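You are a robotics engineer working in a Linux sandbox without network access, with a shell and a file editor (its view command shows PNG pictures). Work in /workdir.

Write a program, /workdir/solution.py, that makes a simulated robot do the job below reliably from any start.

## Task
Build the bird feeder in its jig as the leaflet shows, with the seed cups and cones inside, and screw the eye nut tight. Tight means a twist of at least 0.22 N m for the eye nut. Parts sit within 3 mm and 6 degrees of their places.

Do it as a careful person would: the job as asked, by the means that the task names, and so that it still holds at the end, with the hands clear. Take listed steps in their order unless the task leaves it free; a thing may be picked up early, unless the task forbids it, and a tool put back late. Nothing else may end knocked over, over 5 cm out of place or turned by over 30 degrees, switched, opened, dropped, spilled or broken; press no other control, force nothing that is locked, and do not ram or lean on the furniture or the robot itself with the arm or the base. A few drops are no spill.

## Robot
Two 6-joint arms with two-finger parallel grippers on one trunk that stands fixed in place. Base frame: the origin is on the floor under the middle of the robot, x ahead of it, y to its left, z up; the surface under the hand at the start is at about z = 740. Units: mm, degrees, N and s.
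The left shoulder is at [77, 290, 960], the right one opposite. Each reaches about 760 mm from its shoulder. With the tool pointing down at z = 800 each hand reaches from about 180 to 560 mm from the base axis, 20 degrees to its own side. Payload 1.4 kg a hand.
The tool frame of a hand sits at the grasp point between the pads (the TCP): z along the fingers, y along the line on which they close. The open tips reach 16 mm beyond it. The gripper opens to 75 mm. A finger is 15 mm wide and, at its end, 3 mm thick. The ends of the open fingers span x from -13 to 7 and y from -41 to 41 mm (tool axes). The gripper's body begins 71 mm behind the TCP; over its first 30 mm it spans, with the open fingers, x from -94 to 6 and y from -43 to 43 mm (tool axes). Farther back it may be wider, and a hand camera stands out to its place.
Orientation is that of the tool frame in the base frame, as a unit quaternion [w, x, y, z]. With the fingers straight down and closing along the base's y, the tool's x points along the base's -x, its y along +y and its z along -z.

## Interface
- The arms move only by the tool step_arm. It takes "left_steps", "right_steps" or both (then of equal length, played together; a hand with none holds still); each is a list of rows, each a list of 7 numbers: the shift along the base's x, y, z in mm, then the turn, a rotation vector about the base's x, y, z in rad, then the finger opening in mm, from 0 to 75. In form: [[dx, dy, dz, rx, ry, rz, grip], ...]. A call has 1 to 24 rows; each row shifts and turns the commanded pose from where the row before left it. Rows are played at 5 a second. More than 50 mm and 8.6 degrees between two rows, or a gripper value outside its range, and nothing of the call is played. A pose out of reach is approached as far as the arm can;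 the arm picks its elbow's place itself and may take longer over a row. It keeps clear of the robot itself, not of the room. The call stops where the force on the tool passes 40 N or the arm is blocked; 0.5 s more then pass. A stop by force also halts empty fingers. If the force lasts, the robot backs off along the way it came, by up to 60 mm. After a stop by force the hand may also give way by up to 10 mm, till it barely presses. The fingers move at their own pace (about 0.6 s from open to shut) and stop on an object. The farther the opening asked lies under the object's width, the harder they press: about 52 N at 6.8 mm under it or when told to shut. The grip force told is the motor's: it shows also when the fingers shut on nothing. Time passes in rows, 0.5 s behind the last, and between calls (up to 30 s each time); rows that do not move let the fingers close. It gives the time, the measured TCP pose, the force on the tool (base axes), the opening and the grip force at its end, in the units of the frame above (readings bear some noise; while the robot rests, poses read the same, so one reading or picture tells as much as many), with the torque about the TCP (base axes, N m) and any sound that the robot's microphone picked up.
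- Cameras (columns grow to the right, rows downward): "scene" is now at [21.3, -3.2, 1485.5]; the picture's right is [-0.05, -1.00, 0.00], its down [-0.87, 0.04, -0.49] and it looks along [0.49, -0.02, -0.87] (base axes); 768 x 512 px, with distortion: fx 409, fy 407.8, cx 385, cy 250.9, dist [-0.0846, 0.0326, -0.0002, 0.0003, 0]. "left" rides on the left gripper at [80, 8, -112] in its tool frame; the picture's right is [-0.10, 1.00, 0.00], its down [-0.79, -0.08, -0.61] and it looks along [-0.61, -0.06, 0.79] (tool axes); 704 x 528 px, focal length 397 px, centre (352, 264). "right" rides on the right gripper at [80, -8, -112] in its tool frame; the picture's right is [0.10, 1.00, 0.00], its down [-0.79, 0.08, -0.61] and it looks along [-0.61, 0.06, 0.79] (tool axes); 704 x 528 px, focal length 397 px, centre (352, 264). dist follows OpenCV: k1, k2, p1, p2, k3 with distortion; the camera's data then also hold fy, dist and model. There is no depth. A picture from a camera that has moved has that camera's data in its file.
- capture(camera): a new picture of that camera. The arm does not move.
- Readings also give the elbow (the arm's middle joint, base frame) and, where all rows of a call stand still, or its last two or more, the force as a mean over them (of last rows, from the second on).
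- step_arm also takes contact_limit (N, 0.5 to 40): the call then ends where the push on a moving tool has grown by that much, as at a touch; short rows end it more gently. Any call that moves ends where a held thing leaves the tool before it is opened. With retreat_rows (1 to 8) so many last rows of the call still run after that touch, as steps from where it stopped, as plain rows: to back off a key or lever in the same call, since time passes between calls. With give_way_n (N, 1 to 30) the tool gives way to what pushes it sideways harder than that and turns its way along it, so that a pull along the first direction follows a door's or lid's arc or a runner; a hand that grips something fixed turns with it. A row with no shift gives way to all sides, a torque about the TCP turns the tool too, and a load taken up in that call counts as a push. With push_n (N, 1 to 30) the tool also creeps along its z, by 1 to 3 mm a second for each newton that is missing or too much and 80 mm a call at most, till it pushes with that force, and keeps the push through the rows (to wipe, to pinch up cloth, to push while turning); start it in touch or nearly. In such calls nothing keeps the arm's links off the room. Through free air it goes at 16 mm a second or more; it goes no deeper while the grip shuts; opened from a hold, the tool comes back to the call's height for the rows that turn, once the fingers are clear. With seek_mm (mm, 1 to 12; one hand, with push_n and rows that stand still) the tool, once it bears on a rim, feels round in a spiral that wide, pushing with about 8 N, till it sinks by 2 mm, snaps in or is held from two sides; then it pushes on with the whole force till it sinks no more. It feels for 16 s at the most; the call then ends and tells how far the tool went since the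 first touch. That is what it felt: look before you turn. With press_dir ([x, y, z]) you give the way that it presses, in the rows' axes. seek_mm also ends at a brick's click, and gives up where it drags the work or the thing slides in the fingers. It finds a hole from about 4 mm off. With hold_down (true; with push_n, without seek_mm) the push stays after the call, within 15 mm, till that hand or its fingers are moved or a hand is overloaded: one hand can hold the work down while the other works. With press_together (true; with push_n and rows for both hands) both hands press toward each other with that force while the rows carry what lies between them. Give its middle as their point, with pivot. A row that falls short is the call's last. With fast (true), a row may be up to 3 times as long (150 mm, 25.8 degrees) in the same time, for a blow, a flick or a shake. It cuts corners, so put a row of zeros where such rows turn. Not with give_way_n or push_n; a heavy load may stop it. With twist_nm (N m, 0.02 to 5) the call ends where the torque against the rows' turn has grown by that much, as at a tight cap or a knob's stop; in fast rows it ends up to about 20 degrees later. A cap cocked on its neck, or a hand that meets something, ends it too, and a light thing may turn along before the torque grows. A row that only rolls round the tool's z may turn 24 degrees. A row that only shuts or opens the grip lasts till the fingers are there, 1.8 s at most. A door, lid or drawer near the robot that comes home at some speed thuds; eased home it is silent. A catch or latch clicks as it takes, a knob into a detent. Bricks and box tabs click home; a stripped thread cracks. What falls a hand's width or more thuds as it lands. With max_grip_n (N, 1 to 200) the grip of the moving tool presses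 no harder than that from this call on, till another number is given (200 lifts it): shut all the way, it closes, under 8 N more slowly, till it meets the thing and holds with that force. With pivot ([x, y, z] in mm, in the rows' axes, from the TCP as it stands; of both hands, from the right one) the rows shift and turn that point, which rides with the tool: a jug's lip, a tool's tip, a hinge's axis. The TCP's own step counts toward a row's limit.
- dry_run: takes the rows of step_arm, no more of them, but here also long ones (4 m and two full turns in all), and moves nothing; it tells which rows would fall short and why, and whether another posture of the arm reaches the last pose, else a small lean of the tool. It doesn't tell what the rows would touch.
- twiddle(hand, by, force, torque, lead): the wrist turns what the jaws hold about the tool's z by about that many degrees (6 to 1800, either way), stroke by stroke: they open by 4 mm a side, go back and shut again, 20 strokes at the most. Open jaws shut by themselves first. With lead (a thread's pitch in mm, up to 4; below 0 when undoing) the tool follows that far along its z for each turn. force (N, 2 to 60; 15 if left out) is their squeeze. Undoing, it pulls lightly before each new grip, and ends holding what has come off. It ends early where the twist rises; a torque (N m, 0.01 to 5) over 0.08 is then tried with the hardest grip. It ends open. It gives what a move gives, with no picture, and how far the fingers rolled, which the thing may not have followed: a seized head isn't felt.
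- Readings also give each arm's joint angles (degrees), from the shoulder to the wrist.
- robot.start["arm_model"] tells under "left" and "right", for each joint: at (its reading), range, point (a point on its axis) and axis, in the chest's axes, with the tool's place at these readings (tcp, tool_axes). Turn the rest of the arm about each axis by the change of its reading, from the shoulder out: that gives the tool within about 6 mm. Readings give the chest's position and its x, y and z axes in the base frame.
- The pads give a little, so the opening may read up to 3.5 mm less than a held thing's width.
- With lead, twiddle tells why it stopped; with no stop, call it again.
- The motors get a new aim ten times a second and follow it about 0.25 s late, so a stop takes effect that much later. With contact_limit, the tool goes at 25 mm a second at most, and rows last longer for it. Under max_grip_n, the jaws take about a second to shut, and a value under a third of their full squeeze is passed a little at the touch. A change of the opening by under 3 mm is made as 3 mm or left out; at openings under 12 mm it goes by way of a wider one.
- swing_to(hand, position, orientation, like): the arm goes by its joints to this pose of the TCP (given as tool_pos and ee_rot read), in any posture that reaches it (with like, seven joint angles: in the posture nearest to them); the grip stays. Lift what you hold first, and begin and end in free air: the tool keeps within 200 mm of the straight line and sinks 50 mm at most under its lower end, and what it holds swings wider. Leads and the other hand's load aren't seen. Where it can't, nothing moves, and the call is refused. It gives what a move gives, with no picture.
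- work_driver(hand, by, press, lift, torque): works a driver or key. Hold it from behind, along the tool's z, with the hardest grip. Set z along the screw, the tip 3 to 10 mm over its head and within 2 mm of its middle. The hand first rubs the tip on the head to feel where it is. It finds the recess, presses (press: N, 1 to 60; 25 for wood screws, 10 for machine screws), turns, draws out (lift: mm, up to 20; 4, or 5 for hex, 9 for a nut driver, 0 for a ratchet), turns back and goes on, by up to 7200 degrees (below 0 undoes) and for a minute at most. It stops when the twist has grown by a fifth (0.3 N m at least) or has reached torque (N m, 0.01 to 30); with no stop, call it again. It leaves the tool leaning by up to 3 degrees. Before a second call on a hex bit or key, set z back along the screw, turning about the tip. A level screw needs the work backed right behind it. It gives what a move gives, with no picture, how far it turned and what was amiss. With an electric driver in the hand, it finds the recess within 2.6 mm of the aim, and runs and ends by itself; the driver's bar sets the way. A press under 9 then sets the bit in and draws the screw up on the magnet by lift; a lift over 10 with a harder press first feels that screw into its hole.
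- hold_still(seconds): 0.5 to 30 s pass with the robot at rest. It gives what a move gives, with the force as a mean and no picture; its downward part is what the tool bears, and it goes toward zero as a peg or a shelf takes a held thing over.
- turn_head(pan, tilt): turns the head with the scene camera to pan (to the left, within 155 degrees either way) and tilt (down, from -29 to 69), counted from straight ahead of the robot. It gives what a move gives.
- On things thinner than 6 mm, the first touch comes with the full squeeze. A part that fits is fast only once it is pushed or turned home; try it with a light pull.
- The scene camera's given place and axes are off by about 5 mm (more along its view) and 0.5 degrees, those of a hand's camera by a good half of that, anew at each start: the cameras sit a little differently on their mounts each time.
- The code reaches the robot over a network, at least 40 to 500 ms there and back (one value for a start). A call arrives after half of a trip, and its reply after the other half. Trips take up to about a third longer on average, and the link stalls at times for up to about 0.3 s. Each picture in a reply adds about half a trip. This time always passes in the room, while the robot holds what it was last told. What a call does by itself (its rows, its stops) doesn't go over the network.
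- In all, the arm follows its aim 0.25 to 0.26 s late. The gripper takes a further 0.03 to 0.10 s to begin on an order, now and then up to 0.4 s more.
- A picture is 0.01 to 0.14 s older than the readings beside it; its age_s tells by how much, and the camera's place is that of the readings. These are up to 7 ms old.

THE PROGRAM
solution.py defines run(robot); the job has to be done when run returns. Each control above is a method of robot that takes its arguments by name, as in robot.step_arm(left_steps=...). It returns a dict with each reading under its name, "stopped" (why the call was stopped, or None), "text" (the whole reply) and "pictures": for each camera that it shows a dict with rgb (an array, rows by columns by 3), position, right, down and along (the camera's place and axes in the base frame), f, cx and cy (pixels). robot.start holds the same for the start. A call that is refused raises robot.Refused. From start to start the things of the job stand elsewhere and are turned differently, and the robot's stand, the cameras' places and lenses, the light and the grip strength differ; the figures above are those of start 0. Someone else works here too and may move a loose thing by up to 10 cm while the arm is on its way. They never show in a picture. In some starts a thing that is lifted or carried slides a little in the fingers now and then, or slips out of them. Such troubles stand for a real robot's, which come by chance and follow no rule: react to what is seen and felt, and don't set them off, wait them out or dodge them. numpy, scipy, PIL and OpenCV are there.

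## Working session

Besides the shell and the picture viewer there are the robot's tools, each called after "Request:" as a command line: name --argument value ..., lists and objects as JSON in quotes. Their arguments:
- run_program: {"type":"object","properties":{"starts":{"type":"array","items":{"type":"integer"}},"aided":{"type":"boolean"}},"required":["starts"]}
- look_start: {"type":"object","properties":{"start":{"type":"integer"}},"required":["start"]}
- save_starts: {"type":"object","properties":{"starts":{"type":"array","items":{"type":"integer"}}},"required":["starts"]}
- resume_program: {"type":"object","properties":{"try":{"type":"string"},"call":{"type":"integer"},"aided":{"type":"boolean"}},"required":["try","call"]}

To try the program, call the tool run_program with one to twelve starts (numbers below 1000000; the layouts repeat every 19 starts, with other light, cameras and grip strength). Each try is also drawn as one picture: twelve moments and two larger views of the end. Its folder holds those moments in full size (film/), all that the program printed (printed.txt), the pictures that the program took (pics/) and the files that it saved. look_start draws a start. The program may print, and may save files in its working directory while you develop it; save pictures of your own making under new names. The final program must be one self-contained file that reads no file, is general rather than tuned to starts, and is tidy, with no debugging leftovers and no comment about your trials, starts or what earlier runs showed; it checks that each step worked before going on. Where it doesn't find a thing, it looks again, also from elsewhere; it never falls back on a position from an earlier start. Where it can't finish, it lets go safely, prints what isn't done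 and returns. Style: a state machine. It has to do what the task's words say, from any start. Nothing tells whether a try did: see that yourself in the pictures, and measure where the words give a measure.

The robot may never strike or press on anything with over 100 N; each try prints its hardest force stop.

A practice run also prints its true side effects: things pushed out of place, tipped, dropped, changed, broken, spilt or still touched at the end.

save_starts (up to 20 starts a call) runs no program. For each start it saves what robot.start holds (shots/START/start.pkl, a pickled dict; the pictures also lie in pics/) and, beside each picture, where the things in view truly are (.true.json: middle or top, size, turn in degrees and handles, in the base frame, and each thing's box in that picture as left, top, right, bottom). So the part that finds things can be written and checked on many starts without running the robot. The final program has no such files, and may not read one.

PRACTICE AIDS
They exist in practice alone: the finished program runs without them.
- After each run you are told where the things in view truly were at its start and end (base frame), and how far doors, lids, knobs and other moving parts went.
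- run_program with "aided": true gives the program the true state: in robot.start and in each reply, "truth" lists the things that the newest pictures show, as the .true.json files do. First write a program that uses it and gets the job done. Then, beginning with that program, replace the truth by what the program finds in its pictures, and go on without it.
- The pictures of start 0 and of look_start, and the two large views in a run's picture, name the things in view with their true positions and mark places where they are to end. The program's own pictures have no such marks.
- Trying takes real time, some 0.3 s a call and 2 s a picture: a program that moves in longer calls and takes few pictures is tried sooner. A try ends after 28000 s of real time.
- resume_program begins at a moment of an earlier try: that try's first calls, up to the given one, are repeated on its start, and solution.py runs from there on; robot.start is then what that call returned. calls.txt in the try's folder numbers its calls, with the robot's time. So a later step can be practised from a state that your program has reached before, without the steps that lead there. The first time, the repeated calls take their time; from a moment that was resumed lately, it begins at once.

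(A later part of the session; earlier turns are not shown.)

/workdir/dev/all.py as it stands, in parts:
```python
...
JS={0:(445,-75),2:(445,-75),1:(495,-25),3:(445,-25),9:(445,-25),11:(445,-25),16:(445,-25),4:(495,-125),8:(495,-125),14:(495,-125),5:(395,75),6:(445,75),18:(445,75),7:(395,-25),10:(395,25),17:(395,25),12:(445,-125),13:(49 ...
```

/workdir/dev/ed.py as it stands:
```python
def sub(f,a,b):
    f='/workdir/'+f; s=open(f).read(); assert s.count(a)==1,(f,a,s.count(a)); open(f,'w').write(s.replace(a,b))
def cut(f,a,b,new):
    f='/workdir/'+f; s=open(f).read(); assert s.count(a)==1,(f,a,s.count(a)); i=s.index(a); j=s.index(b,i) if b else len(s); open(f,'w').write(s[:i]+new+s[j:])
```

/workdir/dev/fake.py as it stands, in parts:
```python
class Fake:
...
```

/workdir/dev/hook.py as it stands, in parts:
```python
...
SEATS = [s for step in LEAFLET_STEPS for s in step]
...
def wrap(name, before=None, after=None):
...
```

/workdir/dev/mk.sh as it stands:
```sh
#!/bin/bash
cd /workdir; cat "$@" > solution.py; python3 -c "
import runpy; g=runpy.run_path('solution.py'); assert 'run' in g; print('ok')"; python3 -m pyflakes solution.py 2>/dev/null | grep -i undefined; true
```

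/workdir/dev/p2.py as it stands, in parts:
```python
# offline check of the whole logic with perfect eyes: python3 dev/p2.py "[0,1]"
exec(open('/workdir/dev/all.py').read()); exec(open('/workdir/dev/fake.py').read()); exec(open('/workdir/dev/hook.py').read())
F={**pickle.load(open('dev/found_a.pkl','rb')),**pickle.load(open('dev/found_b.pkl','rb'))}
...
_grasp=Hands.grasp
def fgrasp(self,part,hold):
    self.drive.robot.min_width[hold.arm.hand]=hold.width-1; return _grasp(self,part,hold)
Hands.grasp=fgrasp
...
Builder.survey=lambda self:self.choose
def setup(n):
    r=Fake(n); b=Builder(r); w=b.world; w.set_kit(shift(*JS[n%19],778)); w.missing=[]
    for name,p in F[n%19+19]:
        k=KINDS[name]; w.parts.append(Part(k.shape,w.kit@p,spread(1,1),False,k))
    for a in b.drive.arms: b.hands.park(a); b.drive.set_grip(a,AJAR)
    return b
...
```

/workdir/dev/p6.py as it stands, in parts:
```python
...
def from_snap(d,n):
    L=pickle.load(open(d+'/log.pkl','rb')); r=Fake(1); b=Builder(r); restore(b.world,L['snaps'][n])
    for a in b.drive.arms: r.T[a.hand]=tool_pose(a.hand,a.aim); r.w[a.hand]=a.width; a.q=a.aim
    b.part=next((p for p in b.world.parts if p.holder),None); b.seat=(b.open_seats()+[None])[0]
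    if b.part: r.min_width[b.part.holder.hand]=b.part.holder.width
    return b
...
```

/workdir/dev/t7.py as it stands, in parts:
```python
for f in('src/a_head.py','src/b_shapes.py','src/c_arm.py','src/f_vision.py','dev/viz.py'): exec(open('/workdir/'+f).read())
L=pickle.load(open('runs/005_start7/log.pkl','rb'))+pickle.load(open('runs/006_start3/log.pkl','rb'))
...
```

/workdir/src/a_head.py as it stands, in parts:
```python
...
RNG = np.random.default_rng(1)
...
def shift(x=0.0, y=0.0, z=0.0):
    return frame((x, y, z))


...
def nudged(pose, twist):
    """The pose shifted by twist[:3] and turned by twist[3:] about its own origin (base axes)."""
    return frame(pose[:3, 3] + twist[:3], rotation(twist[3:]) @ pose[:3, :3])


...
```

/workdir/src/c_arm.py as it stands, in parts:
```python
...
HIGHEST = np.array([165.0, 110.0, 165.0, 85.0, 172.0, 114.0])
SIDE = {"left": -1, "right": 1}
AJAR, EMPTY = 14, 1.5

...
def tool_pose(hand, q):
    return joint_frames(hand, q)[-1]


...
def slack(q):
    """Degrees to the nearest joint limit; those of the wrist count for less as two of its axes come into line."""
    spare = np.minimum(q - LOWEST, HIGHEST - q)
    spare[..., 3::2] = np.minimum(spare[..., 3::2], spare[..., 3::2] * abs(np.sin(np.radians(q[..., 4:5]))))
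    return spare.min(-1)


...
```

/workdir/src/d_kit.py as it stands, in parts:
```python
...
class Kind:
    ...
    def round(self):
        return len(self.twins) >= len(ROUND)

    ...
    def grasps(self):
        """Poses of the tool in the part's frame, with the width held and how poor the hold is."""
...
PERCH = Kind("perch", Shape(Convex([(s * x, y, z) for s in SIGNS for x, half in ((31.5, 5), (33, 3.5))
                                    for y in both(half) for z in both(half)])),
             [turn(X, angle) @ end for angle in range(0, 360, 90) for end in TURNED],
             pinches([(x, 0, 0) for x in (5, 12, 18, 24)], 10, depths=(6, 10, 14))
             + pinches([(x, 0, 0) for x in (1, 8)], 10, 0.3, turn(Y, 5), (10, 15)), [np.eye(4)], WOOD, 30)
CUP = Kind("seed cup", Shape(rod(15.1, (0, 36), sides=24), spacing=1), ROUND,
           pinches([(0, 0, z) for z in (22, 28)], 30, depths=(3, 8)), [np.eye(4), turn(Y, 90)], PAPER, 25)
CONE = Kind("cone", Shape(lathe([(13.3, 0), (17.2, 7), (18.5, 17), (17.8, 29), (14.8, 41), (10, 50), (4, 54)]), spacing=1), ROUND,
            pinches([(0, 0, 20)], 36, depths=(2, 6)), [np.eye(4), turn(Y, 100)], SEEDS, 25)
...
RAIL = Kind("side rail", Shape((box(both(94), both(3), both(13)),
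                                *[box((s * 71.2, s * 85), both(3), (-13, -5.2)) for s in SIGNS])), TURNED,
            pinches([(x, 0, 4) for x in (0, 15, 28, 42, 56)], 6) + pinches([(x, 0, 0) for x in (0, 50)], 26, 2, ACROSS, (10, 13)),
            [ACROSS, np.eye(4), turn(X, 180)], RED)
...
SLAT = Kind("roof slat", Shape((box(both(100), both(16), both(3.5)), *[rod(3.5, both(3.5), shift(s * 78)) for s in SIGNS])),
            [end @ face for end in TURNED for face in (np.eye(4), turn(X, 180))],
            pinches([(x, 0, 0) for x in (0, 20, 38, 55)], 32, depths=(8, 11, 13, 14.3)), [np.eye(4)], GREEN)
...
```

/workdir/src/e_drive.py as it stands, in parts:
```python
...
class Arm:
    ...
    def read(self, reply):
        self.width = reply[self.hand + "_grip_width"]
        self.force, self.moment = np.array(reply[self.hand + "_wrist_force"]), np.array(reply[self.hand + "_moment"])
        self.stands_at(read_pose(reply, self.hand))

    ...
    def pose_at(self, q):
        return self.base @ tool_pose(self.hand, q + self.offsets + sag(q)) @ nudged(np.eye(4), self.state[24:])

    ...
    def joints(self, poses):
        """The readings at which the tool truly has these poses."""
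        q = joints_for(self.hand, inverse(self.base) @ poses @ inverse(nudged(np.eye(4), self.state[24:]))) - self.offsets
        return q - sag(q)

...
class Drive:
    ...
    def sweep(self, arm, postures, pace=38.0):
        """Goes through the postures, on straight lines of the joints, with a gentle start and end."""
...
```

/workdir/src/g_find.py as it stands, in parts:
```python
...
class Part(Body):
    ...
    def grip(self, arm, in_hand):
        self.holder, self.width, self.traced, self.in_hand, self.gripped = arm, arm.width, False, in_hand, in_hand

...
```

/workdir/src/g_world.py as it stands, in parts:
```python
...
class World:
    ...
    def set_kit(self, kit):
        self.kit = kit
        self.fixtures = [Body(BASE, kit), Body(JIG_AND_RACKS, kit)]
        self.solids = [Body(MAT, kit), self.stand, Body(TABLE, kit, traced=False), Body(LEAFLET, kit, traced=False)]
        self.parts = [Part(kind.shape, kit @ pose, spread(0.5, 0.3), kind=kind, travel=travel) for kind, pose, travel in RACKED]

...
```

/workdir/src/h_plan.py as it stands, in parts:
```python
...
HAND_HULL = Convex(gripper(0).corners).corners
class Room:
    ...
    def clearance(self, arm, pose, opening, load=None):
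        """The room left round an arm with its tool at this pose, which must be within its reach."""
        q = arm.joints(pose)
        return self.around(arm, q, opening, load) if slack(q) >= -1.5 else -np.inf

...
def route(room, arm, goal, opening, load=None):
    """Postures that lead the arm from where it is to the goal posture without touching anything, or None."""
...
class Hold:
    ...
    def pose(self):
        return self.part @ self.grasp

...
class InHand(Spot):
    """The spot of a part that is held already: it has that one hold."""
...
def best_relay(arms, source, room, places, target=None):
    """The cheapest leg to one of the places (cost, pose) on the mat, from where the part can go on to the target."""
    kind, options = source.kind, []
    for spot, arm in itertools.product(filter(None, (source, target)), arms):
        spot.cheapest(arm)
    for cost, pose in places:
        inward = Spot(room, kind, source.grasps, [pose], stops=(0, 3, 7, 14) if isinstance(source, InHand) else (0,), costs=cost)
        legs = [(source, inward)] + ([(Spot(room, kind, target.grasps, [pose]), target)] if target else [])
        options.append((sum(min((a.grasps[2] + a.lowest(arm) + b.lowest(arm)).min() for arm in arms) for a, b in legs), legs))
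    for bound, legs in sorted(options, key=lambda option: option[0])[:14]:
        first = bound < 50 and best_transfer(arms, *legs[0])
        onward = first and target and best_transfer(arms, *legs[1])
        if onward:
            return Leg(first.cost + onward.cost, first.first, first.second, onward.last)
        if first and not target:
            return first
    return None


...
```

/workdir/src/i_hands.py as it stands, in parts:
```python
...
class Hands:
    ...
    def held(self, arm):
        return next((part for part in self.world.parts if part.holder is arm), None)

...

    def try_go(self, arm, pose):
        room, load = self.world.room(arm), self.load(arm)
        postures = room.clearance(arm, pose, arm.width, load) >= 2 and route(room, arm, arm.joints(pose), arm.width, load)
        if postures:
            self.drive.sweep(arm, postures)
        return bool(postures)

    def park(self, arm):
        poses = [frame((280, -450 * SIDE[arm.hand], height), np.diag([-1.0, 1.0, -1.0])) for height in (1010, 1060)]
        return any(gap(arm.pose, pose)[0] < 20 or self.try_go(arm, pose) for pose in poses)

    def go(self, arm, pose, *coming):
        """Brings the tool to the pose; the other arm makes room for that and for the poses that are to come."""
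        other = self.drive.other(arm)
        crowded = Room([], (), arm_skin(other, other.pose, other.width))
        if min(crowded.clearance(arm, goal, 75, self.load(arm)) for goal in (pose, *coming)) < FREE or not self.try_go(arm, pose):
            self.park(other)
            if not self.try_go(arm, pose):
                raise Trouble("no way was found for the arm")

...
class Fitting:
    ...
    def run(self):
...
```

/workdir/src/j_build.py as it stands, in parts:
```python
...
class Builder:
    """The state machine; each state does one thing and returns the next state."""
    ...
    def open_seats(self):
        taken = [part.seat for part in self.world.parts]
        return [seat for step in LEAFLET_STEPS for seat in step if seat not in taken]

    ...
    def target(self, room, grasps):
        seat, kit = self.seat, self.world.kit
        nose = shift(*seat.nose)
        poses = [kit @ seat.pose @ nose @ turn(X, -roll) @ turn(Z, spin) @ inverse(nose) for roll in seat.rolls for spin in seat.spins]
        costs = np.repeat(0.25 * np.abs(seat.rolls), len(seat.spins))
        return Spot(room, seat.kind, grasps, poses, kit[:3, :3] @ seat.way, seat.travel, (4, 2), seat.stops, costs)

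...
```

```bash
cd /workdir; export OMP_NUM_THREADS=1; cat > /tmp/d3.py <<'E'
exec(open('/workdir/dev/p6.py').read())
for d,n in (('94',62),('81',86)):
    b=from_snap('runs/022_start'+d,n); w=b.world; part=b.part; print(d); arm=part.holder
    room=w.room(None,[part]); held=InHand(part,b.drive.arms); t=b.target(room,held.grasps)
    tools=t.poses@held.grasps[0][0]
    print(arm.q, arm.pose[:3])
    for k in range(8): print(tools[k,:3,3],tools[k,:3,2],arm.joints(tools[k]),slack(arm.joints(tools[k])), ((tools[k,2,:3]@HAND_HULL.T).min()+tools[k,2,3]))
E
python3 /tmp/d3.py
```

```text
94
[ 30.28  60.27  51.54  43.48 101.28  28.78] [[ -0.91  -0.01   0.42 548.21]
 [ -0.03   1.    -0.05  42.76]
 [ -0.42  -0.05  -0.9  815.68]]
[523.85  40.8  776.49] [ 0.26  0.02 -0.96] [ 31.22  72.26  35.31  58.46 100.05  30.6 ] 12.310089671283784 759.4384650886283
[518.28  40.25 776.49] [-0.26 -0.02 -0.96] [  30.88   83.1     0.16   94.69   82.88 -149.74] -35.7401518017582 759.4384650886283
[523.86  32.04 768.28] [0.26 0.96 0.02] [  44.96  105.82 -184.8   151.51  152.58   93.1 ] -207.79925086834118 718.6161957552949
[518.29  32.04 767.72] [-0.26  0.96 -0.02] [  45.18  105.08 -179.11  148.71  121.85  -89.49] -202.11098590862025 719.6144992510981
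[523.85  40.25 759.51] [ 0.26 -0.01  0.96] [  30.68  131.8  -120.92 -132.26   98.01  152.35] -143.92370959858306 546.5542268317269
[518.28  40.8  759.51] [-0.26  0.01  0.96] [  31.42  129.91 -148.12  201.73   84.64  -28.37] -171.12103858170028 546.5542268317269
[523.84  49.02 767.72] [ 0.26 -0.96 -0.02] [ 11.64  81.74  83.85 -74.43  27.41  88.93] 4.866218561291023 719.6144992510981
[518.28  49.01 768.28] [-0.26 -0.96  0.02] [ 11.73 111.86 -24.73 156.89   5.9   77.74] -71.88778517039404 718.6161957552949
81
[ 32.76  51.71  69.67  33.52 102.82  27.62] [[ -0.89   0.01   0.46 525.31]
 [  0.01   1.    -0.01  35.76]
 [ -0.46  -0.    -0.89 811.09]]
[480.53  37.2  757.68] [ 0.53  0.01 -0.85] [ 37.04  47.87  91.97  13.03 108.16  30.66] 62.13169796592767 740.8765884561808
[485.72  37.22 757.68] [-0.53 -0.01 -0.85] [  29.8    87.18  -16.12  106.36   73.01 -156.09] -42.094039106014606 740.8765884561808
[480.59  47.55 767.98] [0.53 0.85 0.02] [ 49.54 108.02 -94.1  149.71 161.6   89.94] -117.10320078337854 717.6504188207617
[485.78  47.52 768.02] [-0.52  0.85 -0.02] [  42.17  105.68 -163.41  149.07  104.84  -92.3 ] -186.41251806365284 721.1398968062765
[480.53  37.25 778.32] [ 0.53 -0.02  0.85] [  36.56  136.13  -30.24 -123.53  106.65  145.8 ] -53.23917162818088 568.4619411369596
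[485.72  37.17 778.32] [-0.53  0.02  0.85] [  30.24  126.7  -143.62  190.49   73.99  -28.38] -166.62208650266135 568.4619411369596
[480.47  26.9  768.02] [ 0.52 -0.85 -0.02] [ 17.93  76.36 110.95 -97.5   48.8   87.33] -12.498433109471975 721.1398968062765
[485.66  26.87 767.98] [-0.53 -0.85  0.02] [ 14.03 110.19 -30.16 147.66  16.61  85.85] -62.6612745217233 717.6504188207617
```

```bash
cd /workdir; export OMP_NUM_THREADS=1; python3 - <<'E'
exec(open('/workdir/dev/ed.py').read())
sub('src/h_plan.py','stops=(0, 3, 7, 14) if','stops=(0, 3, 7, 14, 24, 36) if')
sub('dev/p2.py',"""def setup(n):
    r=Fake(n); b=Builder(r); w=b.world; w.set_kit(shift(*JS[n%19],778)); w.missing=[]
""","""def setup(n):
    r=Fake(n%19); b=Builder(r); w=b.world; rng=np.random.default_rng(n); w.set_kit(shift(*JS[n%19]+rng.normal(0,4,2)*(n>18),778)); w.missing=[]
    for a in b.drive.arms:
        if n>18: a.state[:6]=rng.normal(0,(.6,.6,.7,2.2,1.8,1.8)); a.state[18:20]=rng.normal(0,6,2)
""")
sub('dev/p2.py',"; return _grasp(self,part,hold)","""
    ok=_grasp(self,part,hold)
    if ok: part.grip(hold.arm,nudged(np.eye(4),RNG.normal(0,(1.3,.2,.9,.003,.02,.003)))@part.in_hand)
    return ok""")
E
cat > dev/x11.py <<'E'
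def main(robot):
    b = Builder(robot)
    wrap('reach_nut', snap); wrap('run_down', snap); wrap('tighten', snap); wrap('survey', snap)
    skipped = []
    seats = Builder.open_seats
    Builder.open_seats = lambda self: [s for s in seats(self) if s not in skipped]
    b.run(b.wake)
    while b.open_seats() and (b.seat.kind in (PERCH, CUP, CONE, RAIL, SLAT)) and len(skipped) < 4 and b.seat not in skipped:
        print('DEV SKIP', SEATS.index(b.seat)); skipped.append(b.seat); b.troubles = 0; b.part = None
        b.run(b.survey)
E
(python3 dev/p2.py "[20]" > /tmp/o20.txt 2>&1 &  python3 dev/p2.py "[24]" > /tmp/o24.txt 2>&1; wait); grep -v "Put in" /tmp/o20.txt | cut -c1-190 | grep -v "^   -- fit" | tail -40; grep -E "Trouble|open|Error|line" /tmp/o24.txt
```

```text
   == take perch [-128  268  -17] for 3 call 55 cost 4.8 left g [20.1 -0.  13.8] z [ 0.2 -0.  -1. ] [ 0.2 -0.  -1. ] stop 0 sl 40  2s
   == take seed cup [-123    3  -29] for 4 call 72 cost 7.8 right g [ 1.9  0.  35.8] z [-0.2  0.3 -0.9] [-0.1  0.3 -0.9] stop 0 sl 14  4s
   == take seed cup [-143  400  -29] for 5 call 92 cost 5.3 left g [-1.9  0.  35.8] z [ 0.1 -0.3 -0.9] [ 0.3  0.2 -0.9] stop 0 sl 13  2s
   FAKE: out of reach [-29.66   7.13  89.55  86.8   93.03 -28.48]
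   FAKE: out of reach [-29.66   7.13  89.55  86.8   93.03 -28.48]
   == take cone [-154   77  -30] for 6 call 111 cost 3.0 right g [-2.3  0.  25.7] z [ 0.   0.2 -1. ] [ 0.1 -0.2 -1. ] stop 0 sl 17  1s
   == take cone [ -66 -187  -31] for 7 call 131 cost 5.3 left g [ 5.4  0.  22.9] z [ 0.6 -0.4 -0.6] [ 0.5 -0.5 -0.6] stop 0 sl 57  3s
   FAKE: out of reach [-19.66  12.41  81.46  86.15  93.86  -7.83]
   FAKE: out of reach [-24.62   9.8   85.44  86.51  92.99 -18.05]
   FAKE: out of reach [-27.97   8.04  88.12  86.76  92.41 -24.96]
   FAKE: out of reach [-29.65   7.08  89.55  86.8   92.12 -28.41]
   FAKE: out of reach [-29.65   7.08  89.55  86.8   92.12 -28.41]
   == take gable [  40 -150  -14] for 8 call 149 cost 2.4 right g [44.2  0.  76.8] z [ 0.5 -0.  -0.9] [ 0.5 -0.  -0.9] stop 0 sl 34  1s
   == take gable [  40 -200  -14] for 9 call 167 cost 1.1 right g [-2.3  0.  71.1] z [ 0.3  0.  -0.9] [ 0.3  0.  -0.9] stop 0 sl 38  0s
   == take side rail [  40 -255   -7] for 10 call 184 cost 7.3 right g [ 8.2  0.  11.3] z [ 0.6  0.  -0.8] [ 0.   0.6 -0.8] stop 0 sl 18  1s
   == take side rail [  40 -305   -7] for 11 call 205 cost 2.7 right g [18.3  0.   9.2] z [ 0.3 -0.  -0.9] [ 0.   0.3 -0.9] stop 0 sl 40  2s
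   == take ridge beam [  40 -358   -8] for 12 call 225 cost 4.3 right g [1.9 0.  1.4] z [ 0.6 -0.  -0.8] [ 0.   0.6 -0.8] stop 0 sl 31  1s
   == take roof slat [ 40 142 -18] for 13 call 249 cost 5.5 left g [ 15.4  -0.  -13.6] z [ 0.3 -0.  -0.9] [ 0.4 -0.3 -0.9] stop 0.0 sl 52  3s
   FAKE: out of reach [-28.64   7.71  89.04  86.32  92.22 -28.17]
   FAKE: out of reach [-29.65   7.08  89.55  86.8   93.04 -27.44]
   FAKE: out of reach [-29.65   7.08  89.55  86.8   93.04 -27.44]
   == take roof slat [ 40 202 -18] for 14 call 267 cost 12.1 left g [ 24.6   0.  -13.6] z [ 0.3  0.  -0.9] [ 0.5 -0.9 -0.1] stop 0.0 sl 27 HANDOVER 4s
   -- hand_over roof slat [ 39 202  15] for 14 call 273 cost 9.9 left g [-23.8   0.2  13.2] z [ 0.3 -0.  -0.9] [ 0.6 -0.8 -0.1] stop 0.0 sl 21 HANDOVER 3s
   FAKE: out of reach [-29.44   7.67  88.91  86.8   92.11 -28.4 ]
   FAKE: out of reach [-29.44   7.67  88.91  86.8   92.11 -28.4 ]
   == take roof slat [ 40 262 -18] for 15 call 299 cost 20.3 left g [ -4.6  -0.  -13.6] z [ 0.3 -0.  -0.9] [-0.1 -1.  -0.2] stop 0.0 sl 25 HANDOVER 8s
   -- hand_over roof slat [ 42 263  16] for 15 call 305 cost 17.4 left g [-6.3 -0.2 12.1] z [ 0.3  0.  -0.9] [ 0.2 -0.7 -0.7] stop 0.0 sl 43 HANDOVER 7s
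   == take roof slat [ 40 322 -18] for 16 call 325 cost 12.3 left g [ 40.1   0.  -14.1] z [ 0.2  0.  -1. ] [ 0.3 -0.2 -0.9] stop 6.0 sl 30  4s
   == take ridge board [-19 452 -34] for 17 call 341 cost 9.9 left g [-10.5   0.   16.7] z [ 0.6  0.4 -0.7] [-0.  -0.8 -0.6] stop 0 sl 32  0s
   == take spacer [ -46 -392  -25] for 18 call 359 cost 12.1 right g [ -0.1   0.  -13. ] z [ 0. -0. -1.] [ 0.2  1.  -0. ] stop 0.0 sl 25 HANDOVER 28s
   -- hand_over spacer [ -47 -392   10] for 18 call 365 cost 12.1 right g [ 0.6  0.3 11.6] z [-0. -0. -1.] [0.2 1.  0.1] stop 0.0 sl 8 HANDOVER 23s
   FAKE: out of reach [-29.66   7.13  88.91  86.8   93.03 -27.36]
   FAKE: out of reach [-29.66   7.13  88.91  86.8   93.03 -27.36]
   == take eye nut [  26 -444  -22] for 19 call 389 cost 6.2 right g [ 0.  10.9  8.6] z [-0.1 -0.2 -1. ] [ 0.7  0.7 -0.2] stop 0 sl 33  1s
The eye nut is tight.
   FAKE: out of reach [-27.34   7.89  88.5   86.24  92.9  -26.14]
   FAKE: out of reach [-29.43   7.08  89.55  86.8   92.12 -28.4 ]
   FAKE: out of reach [-29.43   7.08  89.55  86.8   92.12 -28.4 ]
The bird feeder is built.
open 0 calls 426 sim 1124 cpu 146
open 0 calls 431 sim 1119 cpu 185
```

```bash
cd /workdir; export OMP_NUM_THREADS=1; python3 - <<'E'
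exec(open('/workdir/dev/ed.py').read())
cut('src/i_hands.py','    def try_go(self, arm, pose):','    def go(self','''    def try_go(self, arm, pose):
        room, load = self.world.room(arm), self.load(arm)
        postures = room.clearance(arm, pose, arm.width, load) >= 2 and route(room, arm, arm.joints(pose), arm.width, load)
        if postures:
            self.drive.sweep(arm, postures)
        return bool(postures)

    def park(self, arm):
        return any(abs(arm.q - q).max() < 4 or self.try_go(arm, arm.pose_at(q)) for q in PARKED)

''')
sub('src/c_arm.py','''SIDE = {"left": -1, "right": 1}
''','''PARKED = np.array([[-32.0, 2, 99, 69, 90, -30], [-40, -5, 95, 69, 90, -30], [-15, -10, 105, 69, 90, -15]])
SIDE = {"left": -1, "right": 1}
''')
exec(open('/workdir/dev/all.py').read())
for q in PARKED: print(tool_pose('right',q)[:3,2:].T.round(2))
E
dev/mk.sh src/*.py dev/hook.py dev/x11.py; nohup python3 dev/p2.py "range(38,48)" > /tmp/oa.txt 2>&1 &
sleep 1
```

```text
[[   0.15   -0.09   -0.98]
 [ 290.34 -469.88  992.82]]
[[   0.27   -0.23   -0.93]
 [ 269.95 -504.89 1045.1 ]]
[[   0.27   -0.07   -0.96]
 [ 297.41 -375.4  1015.8 ]]
ok
```

Request:
run_program --starts '[105,106,107,108,109,110,111,112,113,114,115,116]'

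```text
start 105: the simulator could not run this start; take another

start 106: the simulator could not run this start; take another

start 107: the program did not end by itself; ended at 47 s after 26 calls; force stops 0; side effects: none; picture: runs/025_start107/film.png
truly, at the start (base frame, mm): feeder gable middle [485.0, -275.0, 811.0], turned 0.0 degrees; feeder gable middle [485.0, -325.0, 811.0], turned 0.0 degrees; side rail middle [485.0, -380.0, 771.0], turned 0.0 degrees; side rail middle [485.0, -430.0, 771.0], turned 0.0 degrees; ridge beam middle [485.0, -483.0, 770.0], turned 0.0 degrees; roof slat middle [485.0, 17.0, 759.0], turned 0.0 degrees; roof slat middle [485.0, 77.0, 759.0], turned 0.0 degrees; roof slat middle [485.0, 137.0, 759.0], turned 0.0 degrees; roof slat middle [485.0, 197.0, 759.0], turned 0.0 degrees; ridge board middle [405.0, 333.0, 753.0], turned -118.0 degrees; perch middle [318.0, 17.0, 761.0], turned -90.0 degrees; perch middle [318.0, 59.0, 761.0], turned -90.0 degrees; perch middle [318.0, 101.0, 761.0], turned -90.0 degrees; perch middle [318.0, 143.0, 761.0], turned -90.0 degrees; seed cup middle [304.0, 346.0, 760.0], turned -27.0 degrees; seeded cone middle [232.0, -83.0, 767.0], turned -71.0 degrees
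truly, at the end (base frame, mm): feeder gable middle [485.0, -275.0, 811.0], turned 0.0 degrees; feeder gable middle [485.0, -325.0, 811.0], turned 0.0 degrees; side rail middle [485.0, -380.0, 771.0], turned 0.0 degrees; side rail middle [485.0, -430.0, 771.0], turned 0.0 degrees; ridge beam middle [485.0, -483.0, 770.0], turned 0.0 degrees; roof slat middle [485.0, 17.0, 759.0], turned 0.0 degrees; roof slat middle [485.0, 77.0, 759.0], turned 0.0 degrees; roof slat middle [485.0, 137.0, 759.0], turned 0.0 degrees; roof slat middle [485.0, 197.0, 759.0], turned 0.0 degrees; ridge board middle [405.0, 333.0, 753.0], turned -118.0 degrees; perch middle [318.0, 17.0, 761.0], turned -90.0 degrees; perch middle [318.0, 59.0, 761.0], turned -90.0 degrees; perch middle [318.0, 101.0, 761.0], turned -90.0 degrees; perch middle [318.0, 143.0, 761.0], turned -90.0 degrees; seed cup middle [304.0, 346.0, 760.0], turned -27.0 degrees; seeded cone middle [232.0, -83.0, 767.0], turned -71.0 degrees
      look l#18 d15.6/5.5
      look l#20 d2.3/0.3
      look r#22 d5.6/1.1
      look r#24 d0.7/0.2
      look l#26 d0.9/0.7

start 108: the program ran to its end; ended at 3144 s after 1220 calls; force stops 0; side effects: none; picture: runs/025_start108/film.png
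truly, at the start (base frame, mm): feeder gable middle [535.0, -125.0, 811.0], turned 0.0 degrees; feeder gable middle [535.0, -175.0, 811.0], turned 0.0 degrees; side rail middle [535.0, -230.0, 771.0], turned 0.0 degrees; side rail middle [535.0, -280.0, 771.0], turned 0.0 degrees; ridge beam middle [554.0, -356.0, 766.0], turned 155.0 degrees; roof slat middle [535.0, 167.0, 759.0], turned 0.0 degrees; roof slat middle [535.0, 227.0, 759.0], turned 0.0 degrees; roof slat middle [535.0, 287.0, 759.0], turned 0.0 degrees; roof slat middle [535.0, 347.0, 759.0], turned 0.0 degrees; ridge board middle [535.0, 407.0, 764.0], turned 0.0 degrees; perch middle [367.0, 167.0, 761.0], turned -90.0 degrees; perch middle [367.0, 209.0, 761.0], turned -90.0 degrees; perch middle [367.0, 251.0, 761.0], turned -90.0 degrees; perch middle [367.0, 293.0, 761.0], turned -90.0 degrees; seed cup middle [365.0, 501.0, 760.0], turned -35.0 degrees; seeded cone middle [348.0, -108.0, 775.0], turned 118.0 degrees
truly, at the end (base frame, mm): feeder gable middle [495.0, 103.0, 826.0], turned 0.0 degrees; feeder gable middle [494.0, -53.0, 826.0], turned 0.0 degrees; side rail middle [556.0, 24.0, 795.0], turned 90.0 degrees; side rail middle [432.0, 25.0, 795.0], turned 90.0 degrees; ridge beam middle [494.0, 25.0, 870.0], turned -90.0 degrees; roof slat middle [443.0, 25.0, 869.0], turned -90.0 degrees; roof slat middle [546.0, 24.0, 869.0], turned 90.0 degrees; roof slat middle [535.0, 287.0, 759.0], turned 0.0 degrees; roof slat middle [535.0, 347.0, 759.0], turned 0.0 degrees; ridge board middle [535.0, 407.0, 764.0], turned 0.0 degrees; perch middle [576.0, -20.0, 767.0], turned -89.0 degrees; perch middle [576.0, 69.0, 767.0], turned -90.0 degrees; perch middle [414.0, -21.0,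 767.0], turned -89.0 degrees; perch middle [414.0, 69.0, 767.0], turned -89.0 degrees; seed cup middle [463.0, 24.0, 782.0], turned -121.0 degrees; seeded cone middle [341.0, -127.0, 765.0], turned -158.0 degrees
.
      look l#1145 d0.5/0.2
      look l#1147 d0.6/0.1
      look r#1149 d1.0/0.1
      look r#1151 d1.2/0.1
   survey [(' slat', 0.0, 52, 0, 85, 158), ('board', 4.1, 40, 384, -23, 4), ('pacer', 3.5, -86, -286, -24, 1), ('cone', 2.6, -152, -179, -9, 97), ('cone', 3.0, 103, -95, -30, 2), ('e nut', 2.1, -138, -426, -21, 93)] missing [] 0s
Trouble: no way was found to take the roof slat.
      look l#1158 d0.5/0.2
      look l#1160 d1.3/0.1
      look r#1162 d0.8/0.1
      look r#1164 d1.1/0.0
   survey [(' slat', 0.0, 52, 0, 85, 158), ('board', 4.1, 40, 384, -23, 4), ('pacer', 3.5, -86, -286, -24, 1), ('cone', 2.6, -152, -179, -9, 97), ('cone', 3.0, 103, -95, -30, 2), ('e nut', 2.1, -138, -426, -21, 93)] missing [] 0s
Trouble: no way was found to take the roof slat.
      look l#1171 d0.2/0.2
      look l#1173 d0.4/0.2
      look r#1175 d0.5/0.2
      look r#1177 d1.3/0.2
   survey [(' slat', 0.0, 52, 0, 85, 158), ('board', 4.1, 40, 384, -23, 4), ('pacer', 3.5, -86, -286, -24, 1), ('cone', 2.6, -152, -179, -9, 97), ('cone', 3.0, 103, -95, -30, 2), ('e nut', 2.1, -138, -426, -21, 93)] missing [] 0s
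Trouble: no way was found to take the roof slat.
      look l#1184 d0.5/0.2
      look l#1186 d0.6/0.3
      look r#1188 d0.7/0.2
      look r#1190 d1.8/0.2
   survey [(' slat', 0.0, 52, 0, 85, 158), ('board', 4.1, 40, 384, -23, 4), ('pacer', 3.5, -86, -286, -24, 1), ('cone', 2.6, -152, -179, -9, 97), ('cone', 3.0, 103, -95, -30, 2), ('e nut', 2.1, -138, -426, -21, 93)] missing [] 0s
Trouble: no way was found to take the roof slat.
      look l#1197 d0.5/0.1
      look l#1199 d0.9/0.1
      look r#1201 d0.6/0.2
      look r#1203 d0.9/0.1
   survey [(' slat', 0.0, 52, 0, 85, 158), ('board', 4.1, 40, 384, -23, 4), ('pacer', 3.5, -86, -286, -24, 1), ('cone', 2.6, -152, -179, -9, 97), ('cone', 3.0, 103, -95, -30, 2), ('e nut', 2.1, -138, -426, -21, 93)] missing [] 0s
Trouble: no way was found to take the roof slat.
      look l#1210 d0.4/0.1
      look l#1212 d1.2/0.1
      look r#1214 d0.7/0.0
      look r#1216 d0.9/0.2
   survey [(' slat', 0.0, 52, 0, 85, 158), ('board', 4.1, 40, 384, -23, 4), ('pacer', 3.5, -86, -286, -24, 1), ('cone', 2.6, -152, -179, -9, 97), ('cone', 3.0, 103, -95, -30, 2), ('e nut', 2.1, -138, -426, -21, 93)] missing [] 0s
Trouble: no way was found to take the roof slat.
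Not done: put in the roof slat; put in the ridge board; put in the spacer; put in the eye nut; tighten the eye nut.
wall 4982 {'step_arm': 3569, 'capture': 598} cpu 726 MB 487

start 109: the program did not end by itself; ended at 27 s after 24 calls; force stops 0; side effects: none; picture: runs/025_start109/film.png
truly, at the start (base frame, mm): feeder gable middle [535.0, -275.0, 811.0], turned 0.0 degrees; feeder gable middle [535.0, -325.0, 811.0], turned 0.0 degrees; side rail middle [535.0, -380.0, 771.0], turned 0.0 degrees; side rail middle [535.0, -430.0, 771.0], turned 0.0 degrees; ridge beam middle [574.0, -534.0, 760.0], turned 43.0 degrees; roof slat middle [535.0, 17.0, 759.0], turned 0.0 degrees; roof slat middle [535.0, 77.0, 759.0], turned 0.0 degrees; roof slat middle [535.0, 137.0, 759.0], turned 0.0 degrees; roof slat middle [535.0, 197.0, 759.0], turned 0.0 degrees; ridge board middle [307.0, 243.0, 751.0], turned 90.0 degrees; perch middle [368.0, 17.0, 761.0], turned -90.0 degrees; perch middle [368.0, 59.0, 761.0], turned -90.0 degrees; perch middle [368.0, 101.0, 761.0], turned -90.0 degrees; perch middle [368.0, 143.0, 761.0], turned -90.0 degrees; seed cup middle [424.0, 335.0, 760.0], turned -57.0 degrees; seeded cone middle [354.0, -111.0, 775.0], turned 39.0 degrees
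truly, at the end (base frame, mm): feeder gable middle [535.0, -275.0, 811.0], turned 0.0 degrees; feeder gable middle [535.0, -325.0, 811.0], turned 0.0 degrees; side rail middle [535.0, -380.0, 771.0], turned 0.0 degrees; side rail middle [535.0, -430.0, 771.0], turned 0.0 degrees; ridge beam middle [574.0, -534.0, 760.0], turned 43.0 degrees; roof slat middle [535.0, 17.0, 759.0], turned 0.0 degrees; roof slat middle [535.0, 77.0, 759.0], turned 0.0 degrees; roof slat middle [535.0, 137.0, 759.0], turned 0.0 degrees; roof slat middle [535.0, 197.0, 759.0], turned 0.0 degrees; ridge board middle [307.0, 243.0, 751.0], turned 90.0 degrees; perch middle [368.0, 17.0, 761.0], turned -90.0 degrees; perch middle [368.0, 59.0, 761.0], turned -90.0 degrees; perch middle [368.0, 101.0, 761.0], turned -90.0 degrees; perch middle [368.0, 143.0, 761.0], turned -90.0 degrees; seed cup middle [424.0, 335.0, 760.0], turned -57.0 degrees; seeded cone middle [354.0, -111.0, 775.0], turned 39.0 degrees
      look l#18 d11.7/3.2
      look l#20 d1.3/0.2
      look r#22 d10.5/3.5
      look r#24 d0.7/0.1

start 110: the simulator could not run this start; take another

start 111: the simulator could not run this start; take another

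start 112: the simulator could not run this start; take another

start 113: the simulator could not run this start; take another

start 114: the simulator could not run this start; take another

start 115: the simulator could not run this start; take another

start 116: the program ran to its end; ended at 3275 s after 1464 calls; force stops 0; side effects: none; picture: runs/025_start116/film.png
truly, at the start (base frame, mm): feeder gable middle [485.0, -225.0, 811.0], turned 0.0 degrees; feeder gable middle [485.0, -275.0, 811.0], turned 0.0 degrees; side rail middle [485.0, -330.0, 771.0], turned 0.0 degrees; side rail middle [485.0, -380.0, 771.0], turned 0.0 degrees; ridge beam middle [485.0, -433.0, 770.0], turned 0.0 degrees; roof slat middle [485.0, 67.0, 759.0], turned 0.0 degrees; roof slat middle [485.0, 127.0, 759.0], turned 0.0 degrees; roof slat middle [485.0, 187.0, 759.0], turned 0.0 degrees; roof slat middle [485.0, 247.0, 759.0], turned 0.0 degrees; ridge board middle [484.0, 363.0, 757.0], turned 133.0 degrees; perch middle [318.0, 67.0, 761.0], turned -90.0 degrees; perch middle [318.0, 109.0, 761.0], turned -90.0 degrees; perch middle [318.0, 151.0, 761.0], turned -90.0 degrees; perch middle [318.0, 193.0, 761.0], turned -90.0 degrees; seed cup middle [356.0, 376.0, 755.0], turned 179.0 degrees; seeded cone middle [263.0, 8.0, 775.0], turned -99.0 degrees
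truly, at the end (base frame, mm): feeder gable middle [445.0, 4.0, 826.0], turned -1.0 degrees; feeder gable middle [444.0, -153.0, 826.0], turned -1.0 degrees; side rail middle [506.0, -75.0, 795.0], turned 89.0 degrees; side rail middle [382.0, -74.0, 795.0], turned 89.0 degrees; ridge beam middle [445.0, -74.0, 870.0], turned 89.0 degrees; roof slat middle [393.0, -74.0, 869.0], turned -90.0 degrees; roof slat middle [496.0, -75.0, 869.0], turned 89.0 degrees; roof slat middle [466.0, -75.0, 881.0], turned -91.0 degrees; roof slat middle [424.0, -74.0, 881.0], turned -90.0 degrees; ridge board middle [445.0, -75.0, 895.0], turned 89.0 degrees; perch middle [525.0, -119.0, 767.0], turned -90.0 degrees; perch middle [526.0, -29.0, 767.0], turned -89.0 degrees; perch middle [363.0, -118.0, 767.0], turned -91.0 degrees; perch middle [364.0, -29.0, 767.0], turned -90.0 degrees; seed cup middle [412.0, -74.0, 782.0], turned 55.0 degrees; rod collar middle [445.0, -75.0, 909.0], turned -97.0 degrees
4 d0.8/0.2 | [-0.7  0.4  0.5 -0.2  0.2  0.8] s0.79
   nut [ -0.7   0.4 137.5] -4.6 -5.5
   shut 6.0 [-1.4 -0.7 -0.3] [-10.  -1. -19.]
   tighten -8.1 -5.9 6.0 [-0.8 -2.7 -0.2] [13.  2. 44.]
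   tighten -9.0 -6.6 6.0 [-1.3 -2.8  0.3] [16. 20. 45.]
   tighten -9.9 -7.6 6.0 [ 2.4 -0.4  2.5] [28. 34. 54.]
   turned -3.0 6.0 [ 2.4 -0.4  2.5] [28. 34. 54.]
      look r#1393 d1.1/0.4 | [-0.4  0.6 -0.1 -0.1 -0.1  1.1] s0.83
   nut [ -0.4   0.6 137.4] -6.5 -7.6
Trouble: the eye nut binds before it is down.
      look l#1400 d1.1/0.2
      look l#1402 d0.9/0.1
      look r#1404 d0.7/0.1
      look r#1406 d0.5/0.1
   survey [] missing [] 0s
      look r#1410 d2.3/0.5 | [ 0.2  1.2 -0.6  0.2 -0.7 -0.6] s0.74
   nut [  0.2   1.2 136.8] -7.1 -6.5
   shut 6.0 [1.2 0.8 0.1] [ 3.  5. -4.]
   [1415] stopped: stopped in row 3 (right hand): the torque grew by the amount asked; the commanded pose is now the measured one
   turned -0.9 6.2 [2.1 0.2 2.5] [14.  9.  4.]
      look r#1418 d1.3/0.4 | [-0.6  0.5  0.7 -0.3 -0.2  1.8] s0.82
   nut [ -0.6   0.5 137.6] -6.2 -8.0
   shut 6.0 [1.2 2.4 3. ] [-19.  -2. -14.]
   tighten -9.5 -7.7 6.0 [-1.7 -2.1 -0.4] [  4. -16.  38.]
   tighten -10.7 -8.3 6.0 [-0.9 -1.6  0.4] [ 5.  6. 40.]
   tighten -11.8 -9.1 6.2 [-1.  -3.2  0.3] [12. 17. 51.]
   turned -2.9 6.2 [-1.  -3.2  0.3] [12. 17. 51.]
      look r#1427 d0.7/0.1 | [-0.5  0.6 -0.1 -0.2 -0.2  1.2] s0.80
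   nut [ -0.5   0.6 137.5] -8.0 -9.1
Trouble: the eye nut binds before it is down.
      look l#1434 d1.0/0.3
      look l#1436 d1.2/0.1
      look r#1438 d0.8/0.2
      look r#1440 d0.6/0.2
   survey [] missing [] 0s
      look r#1444 d1.6/0.5 | [ 0.1  1.2 -0.7  0.2 -0.  -0.5] s0.76
   nut [  0.1   1.2 136.8] -8.5 -8.0
   shut 6.0 [-0.6 -0.2  0.7] [ 2. 10. -6.]
   [1449] stopped: stopped in row 3 (right hand): the torque grew by the amount asked; the commanded pose is now the measured one
   turned -1.8 6.0 [1.1 0.9 2.2] [ -3.   0. -17.]
      look r#1452 d1.6/0.6 | [-0.5  0.5  0.7 -0.1 -0.1  1.2] s0.76
   nut [ -0.5   0.5 137.5] -9.1 -10.3
   shut 6.0 [-0.2 -0.1  0.9] [ -6.  -3. -21.]
   tighten -12.6 -10.4 6.0 [-1.8 -1.1  0.8] [ 5.  0. 44.]
   tighten -13.6 -10.9 6.0 [-2.5 -3.8  0.6] [22. -4. 53.]
   turned -1.8 6.0 [-2.5 -3.8  0.6] [22. -4. 53.]
      look r#1460 d1.1/0.1 | [-0.4  0.6 -0.1 -0.1 -0.3  0.9] s0.83
   nut [ -0.4   0.6 137.4] -10.0 -10.9
Trouble: the eye nut binds before it is down.
Not done: tighten the eye nut.
wall 6684 {'step_arm': 5103, 'capture': 551} cpu 360 MB 577
```

```bash
free -g; nproc; cat /sys/fs/cgroup/memory.max 2>/dev/null; cat /sys/fs/cgroup/memory.events 2>/dev/null; ps aux --sort=-%mem | head -5; df -h /workdir | tail -1; cd /workdir; grep -E "Trouble|open|Error|=====" /tmp/oa.txt | uniq -c
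```

```text
               total        used        free      shared  buff/cache   available
Mem:               3           0           3           0           0           3
Swap:              0           0           0
2
USER       PID %CPU %MEM    VSZ   RSS TTY      STAT START   TIME COMMAND
root         1  0.4  0.3  67340 14932 ?        S<Ll 10:22   1:52 /process_api --firecracker-init --addr 0.0.0.0:2024 --max-ws-buffer-size 32768 --block-local-connections --log-vsock-port 5002 --control-vsock-port 5001 --listen-vsock-port 2024 --tcp-readiness-only --auth-required
agent    30738  0.0  0.1   7112  4224 ?        R    18:09   0:00 ps aux --sort=-%mem
agent      445  0.0  0.0   6188  3416 ?        Ss   10:22   0:00 bash /dev/fd/3
/dev/vda        252G  3.3G   78G   4% /
      1 ===== 38 (445, -75)
      1 open 0 calls 414 sim 1087 cpu 73
      1 ===== 39 (495, -25)
      1 open 0 calls 433 sim 1142 cpu 845
      1 ===== 40 (445, -75)
      1 open 0 calls 404 sim 1062 cpu 80
      1 ===== 41 (445, -25)
      1 open 0 calls 422 sim 1109 cpu 122
      1 ===== 42 (495, -125)
      1 Trouble: no way was found for the second hand.
      1 open 0 calls 414 sim 1100 cpu 97
      1 ===== 43 (395, 75)
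      1 open 0 calls 442 sim 1155 cpu 155
      1 ===== 44 (445, 75)
      1 open 0 calls 423 sim 1094 cpu 185
      1 ===== 45 (395, -25)
      9 Trouble: no way was found to take the seed cup.
      1 open 15 calls 121 sim 284 cpu 447
      1 ===== 46 (495, -125)
      1 open 0 calls 435 sim 1149 cpu 149
      1 ===== 47 (445, -25)
      1 open 0 calls 434 sim 1127 cpu 161
```

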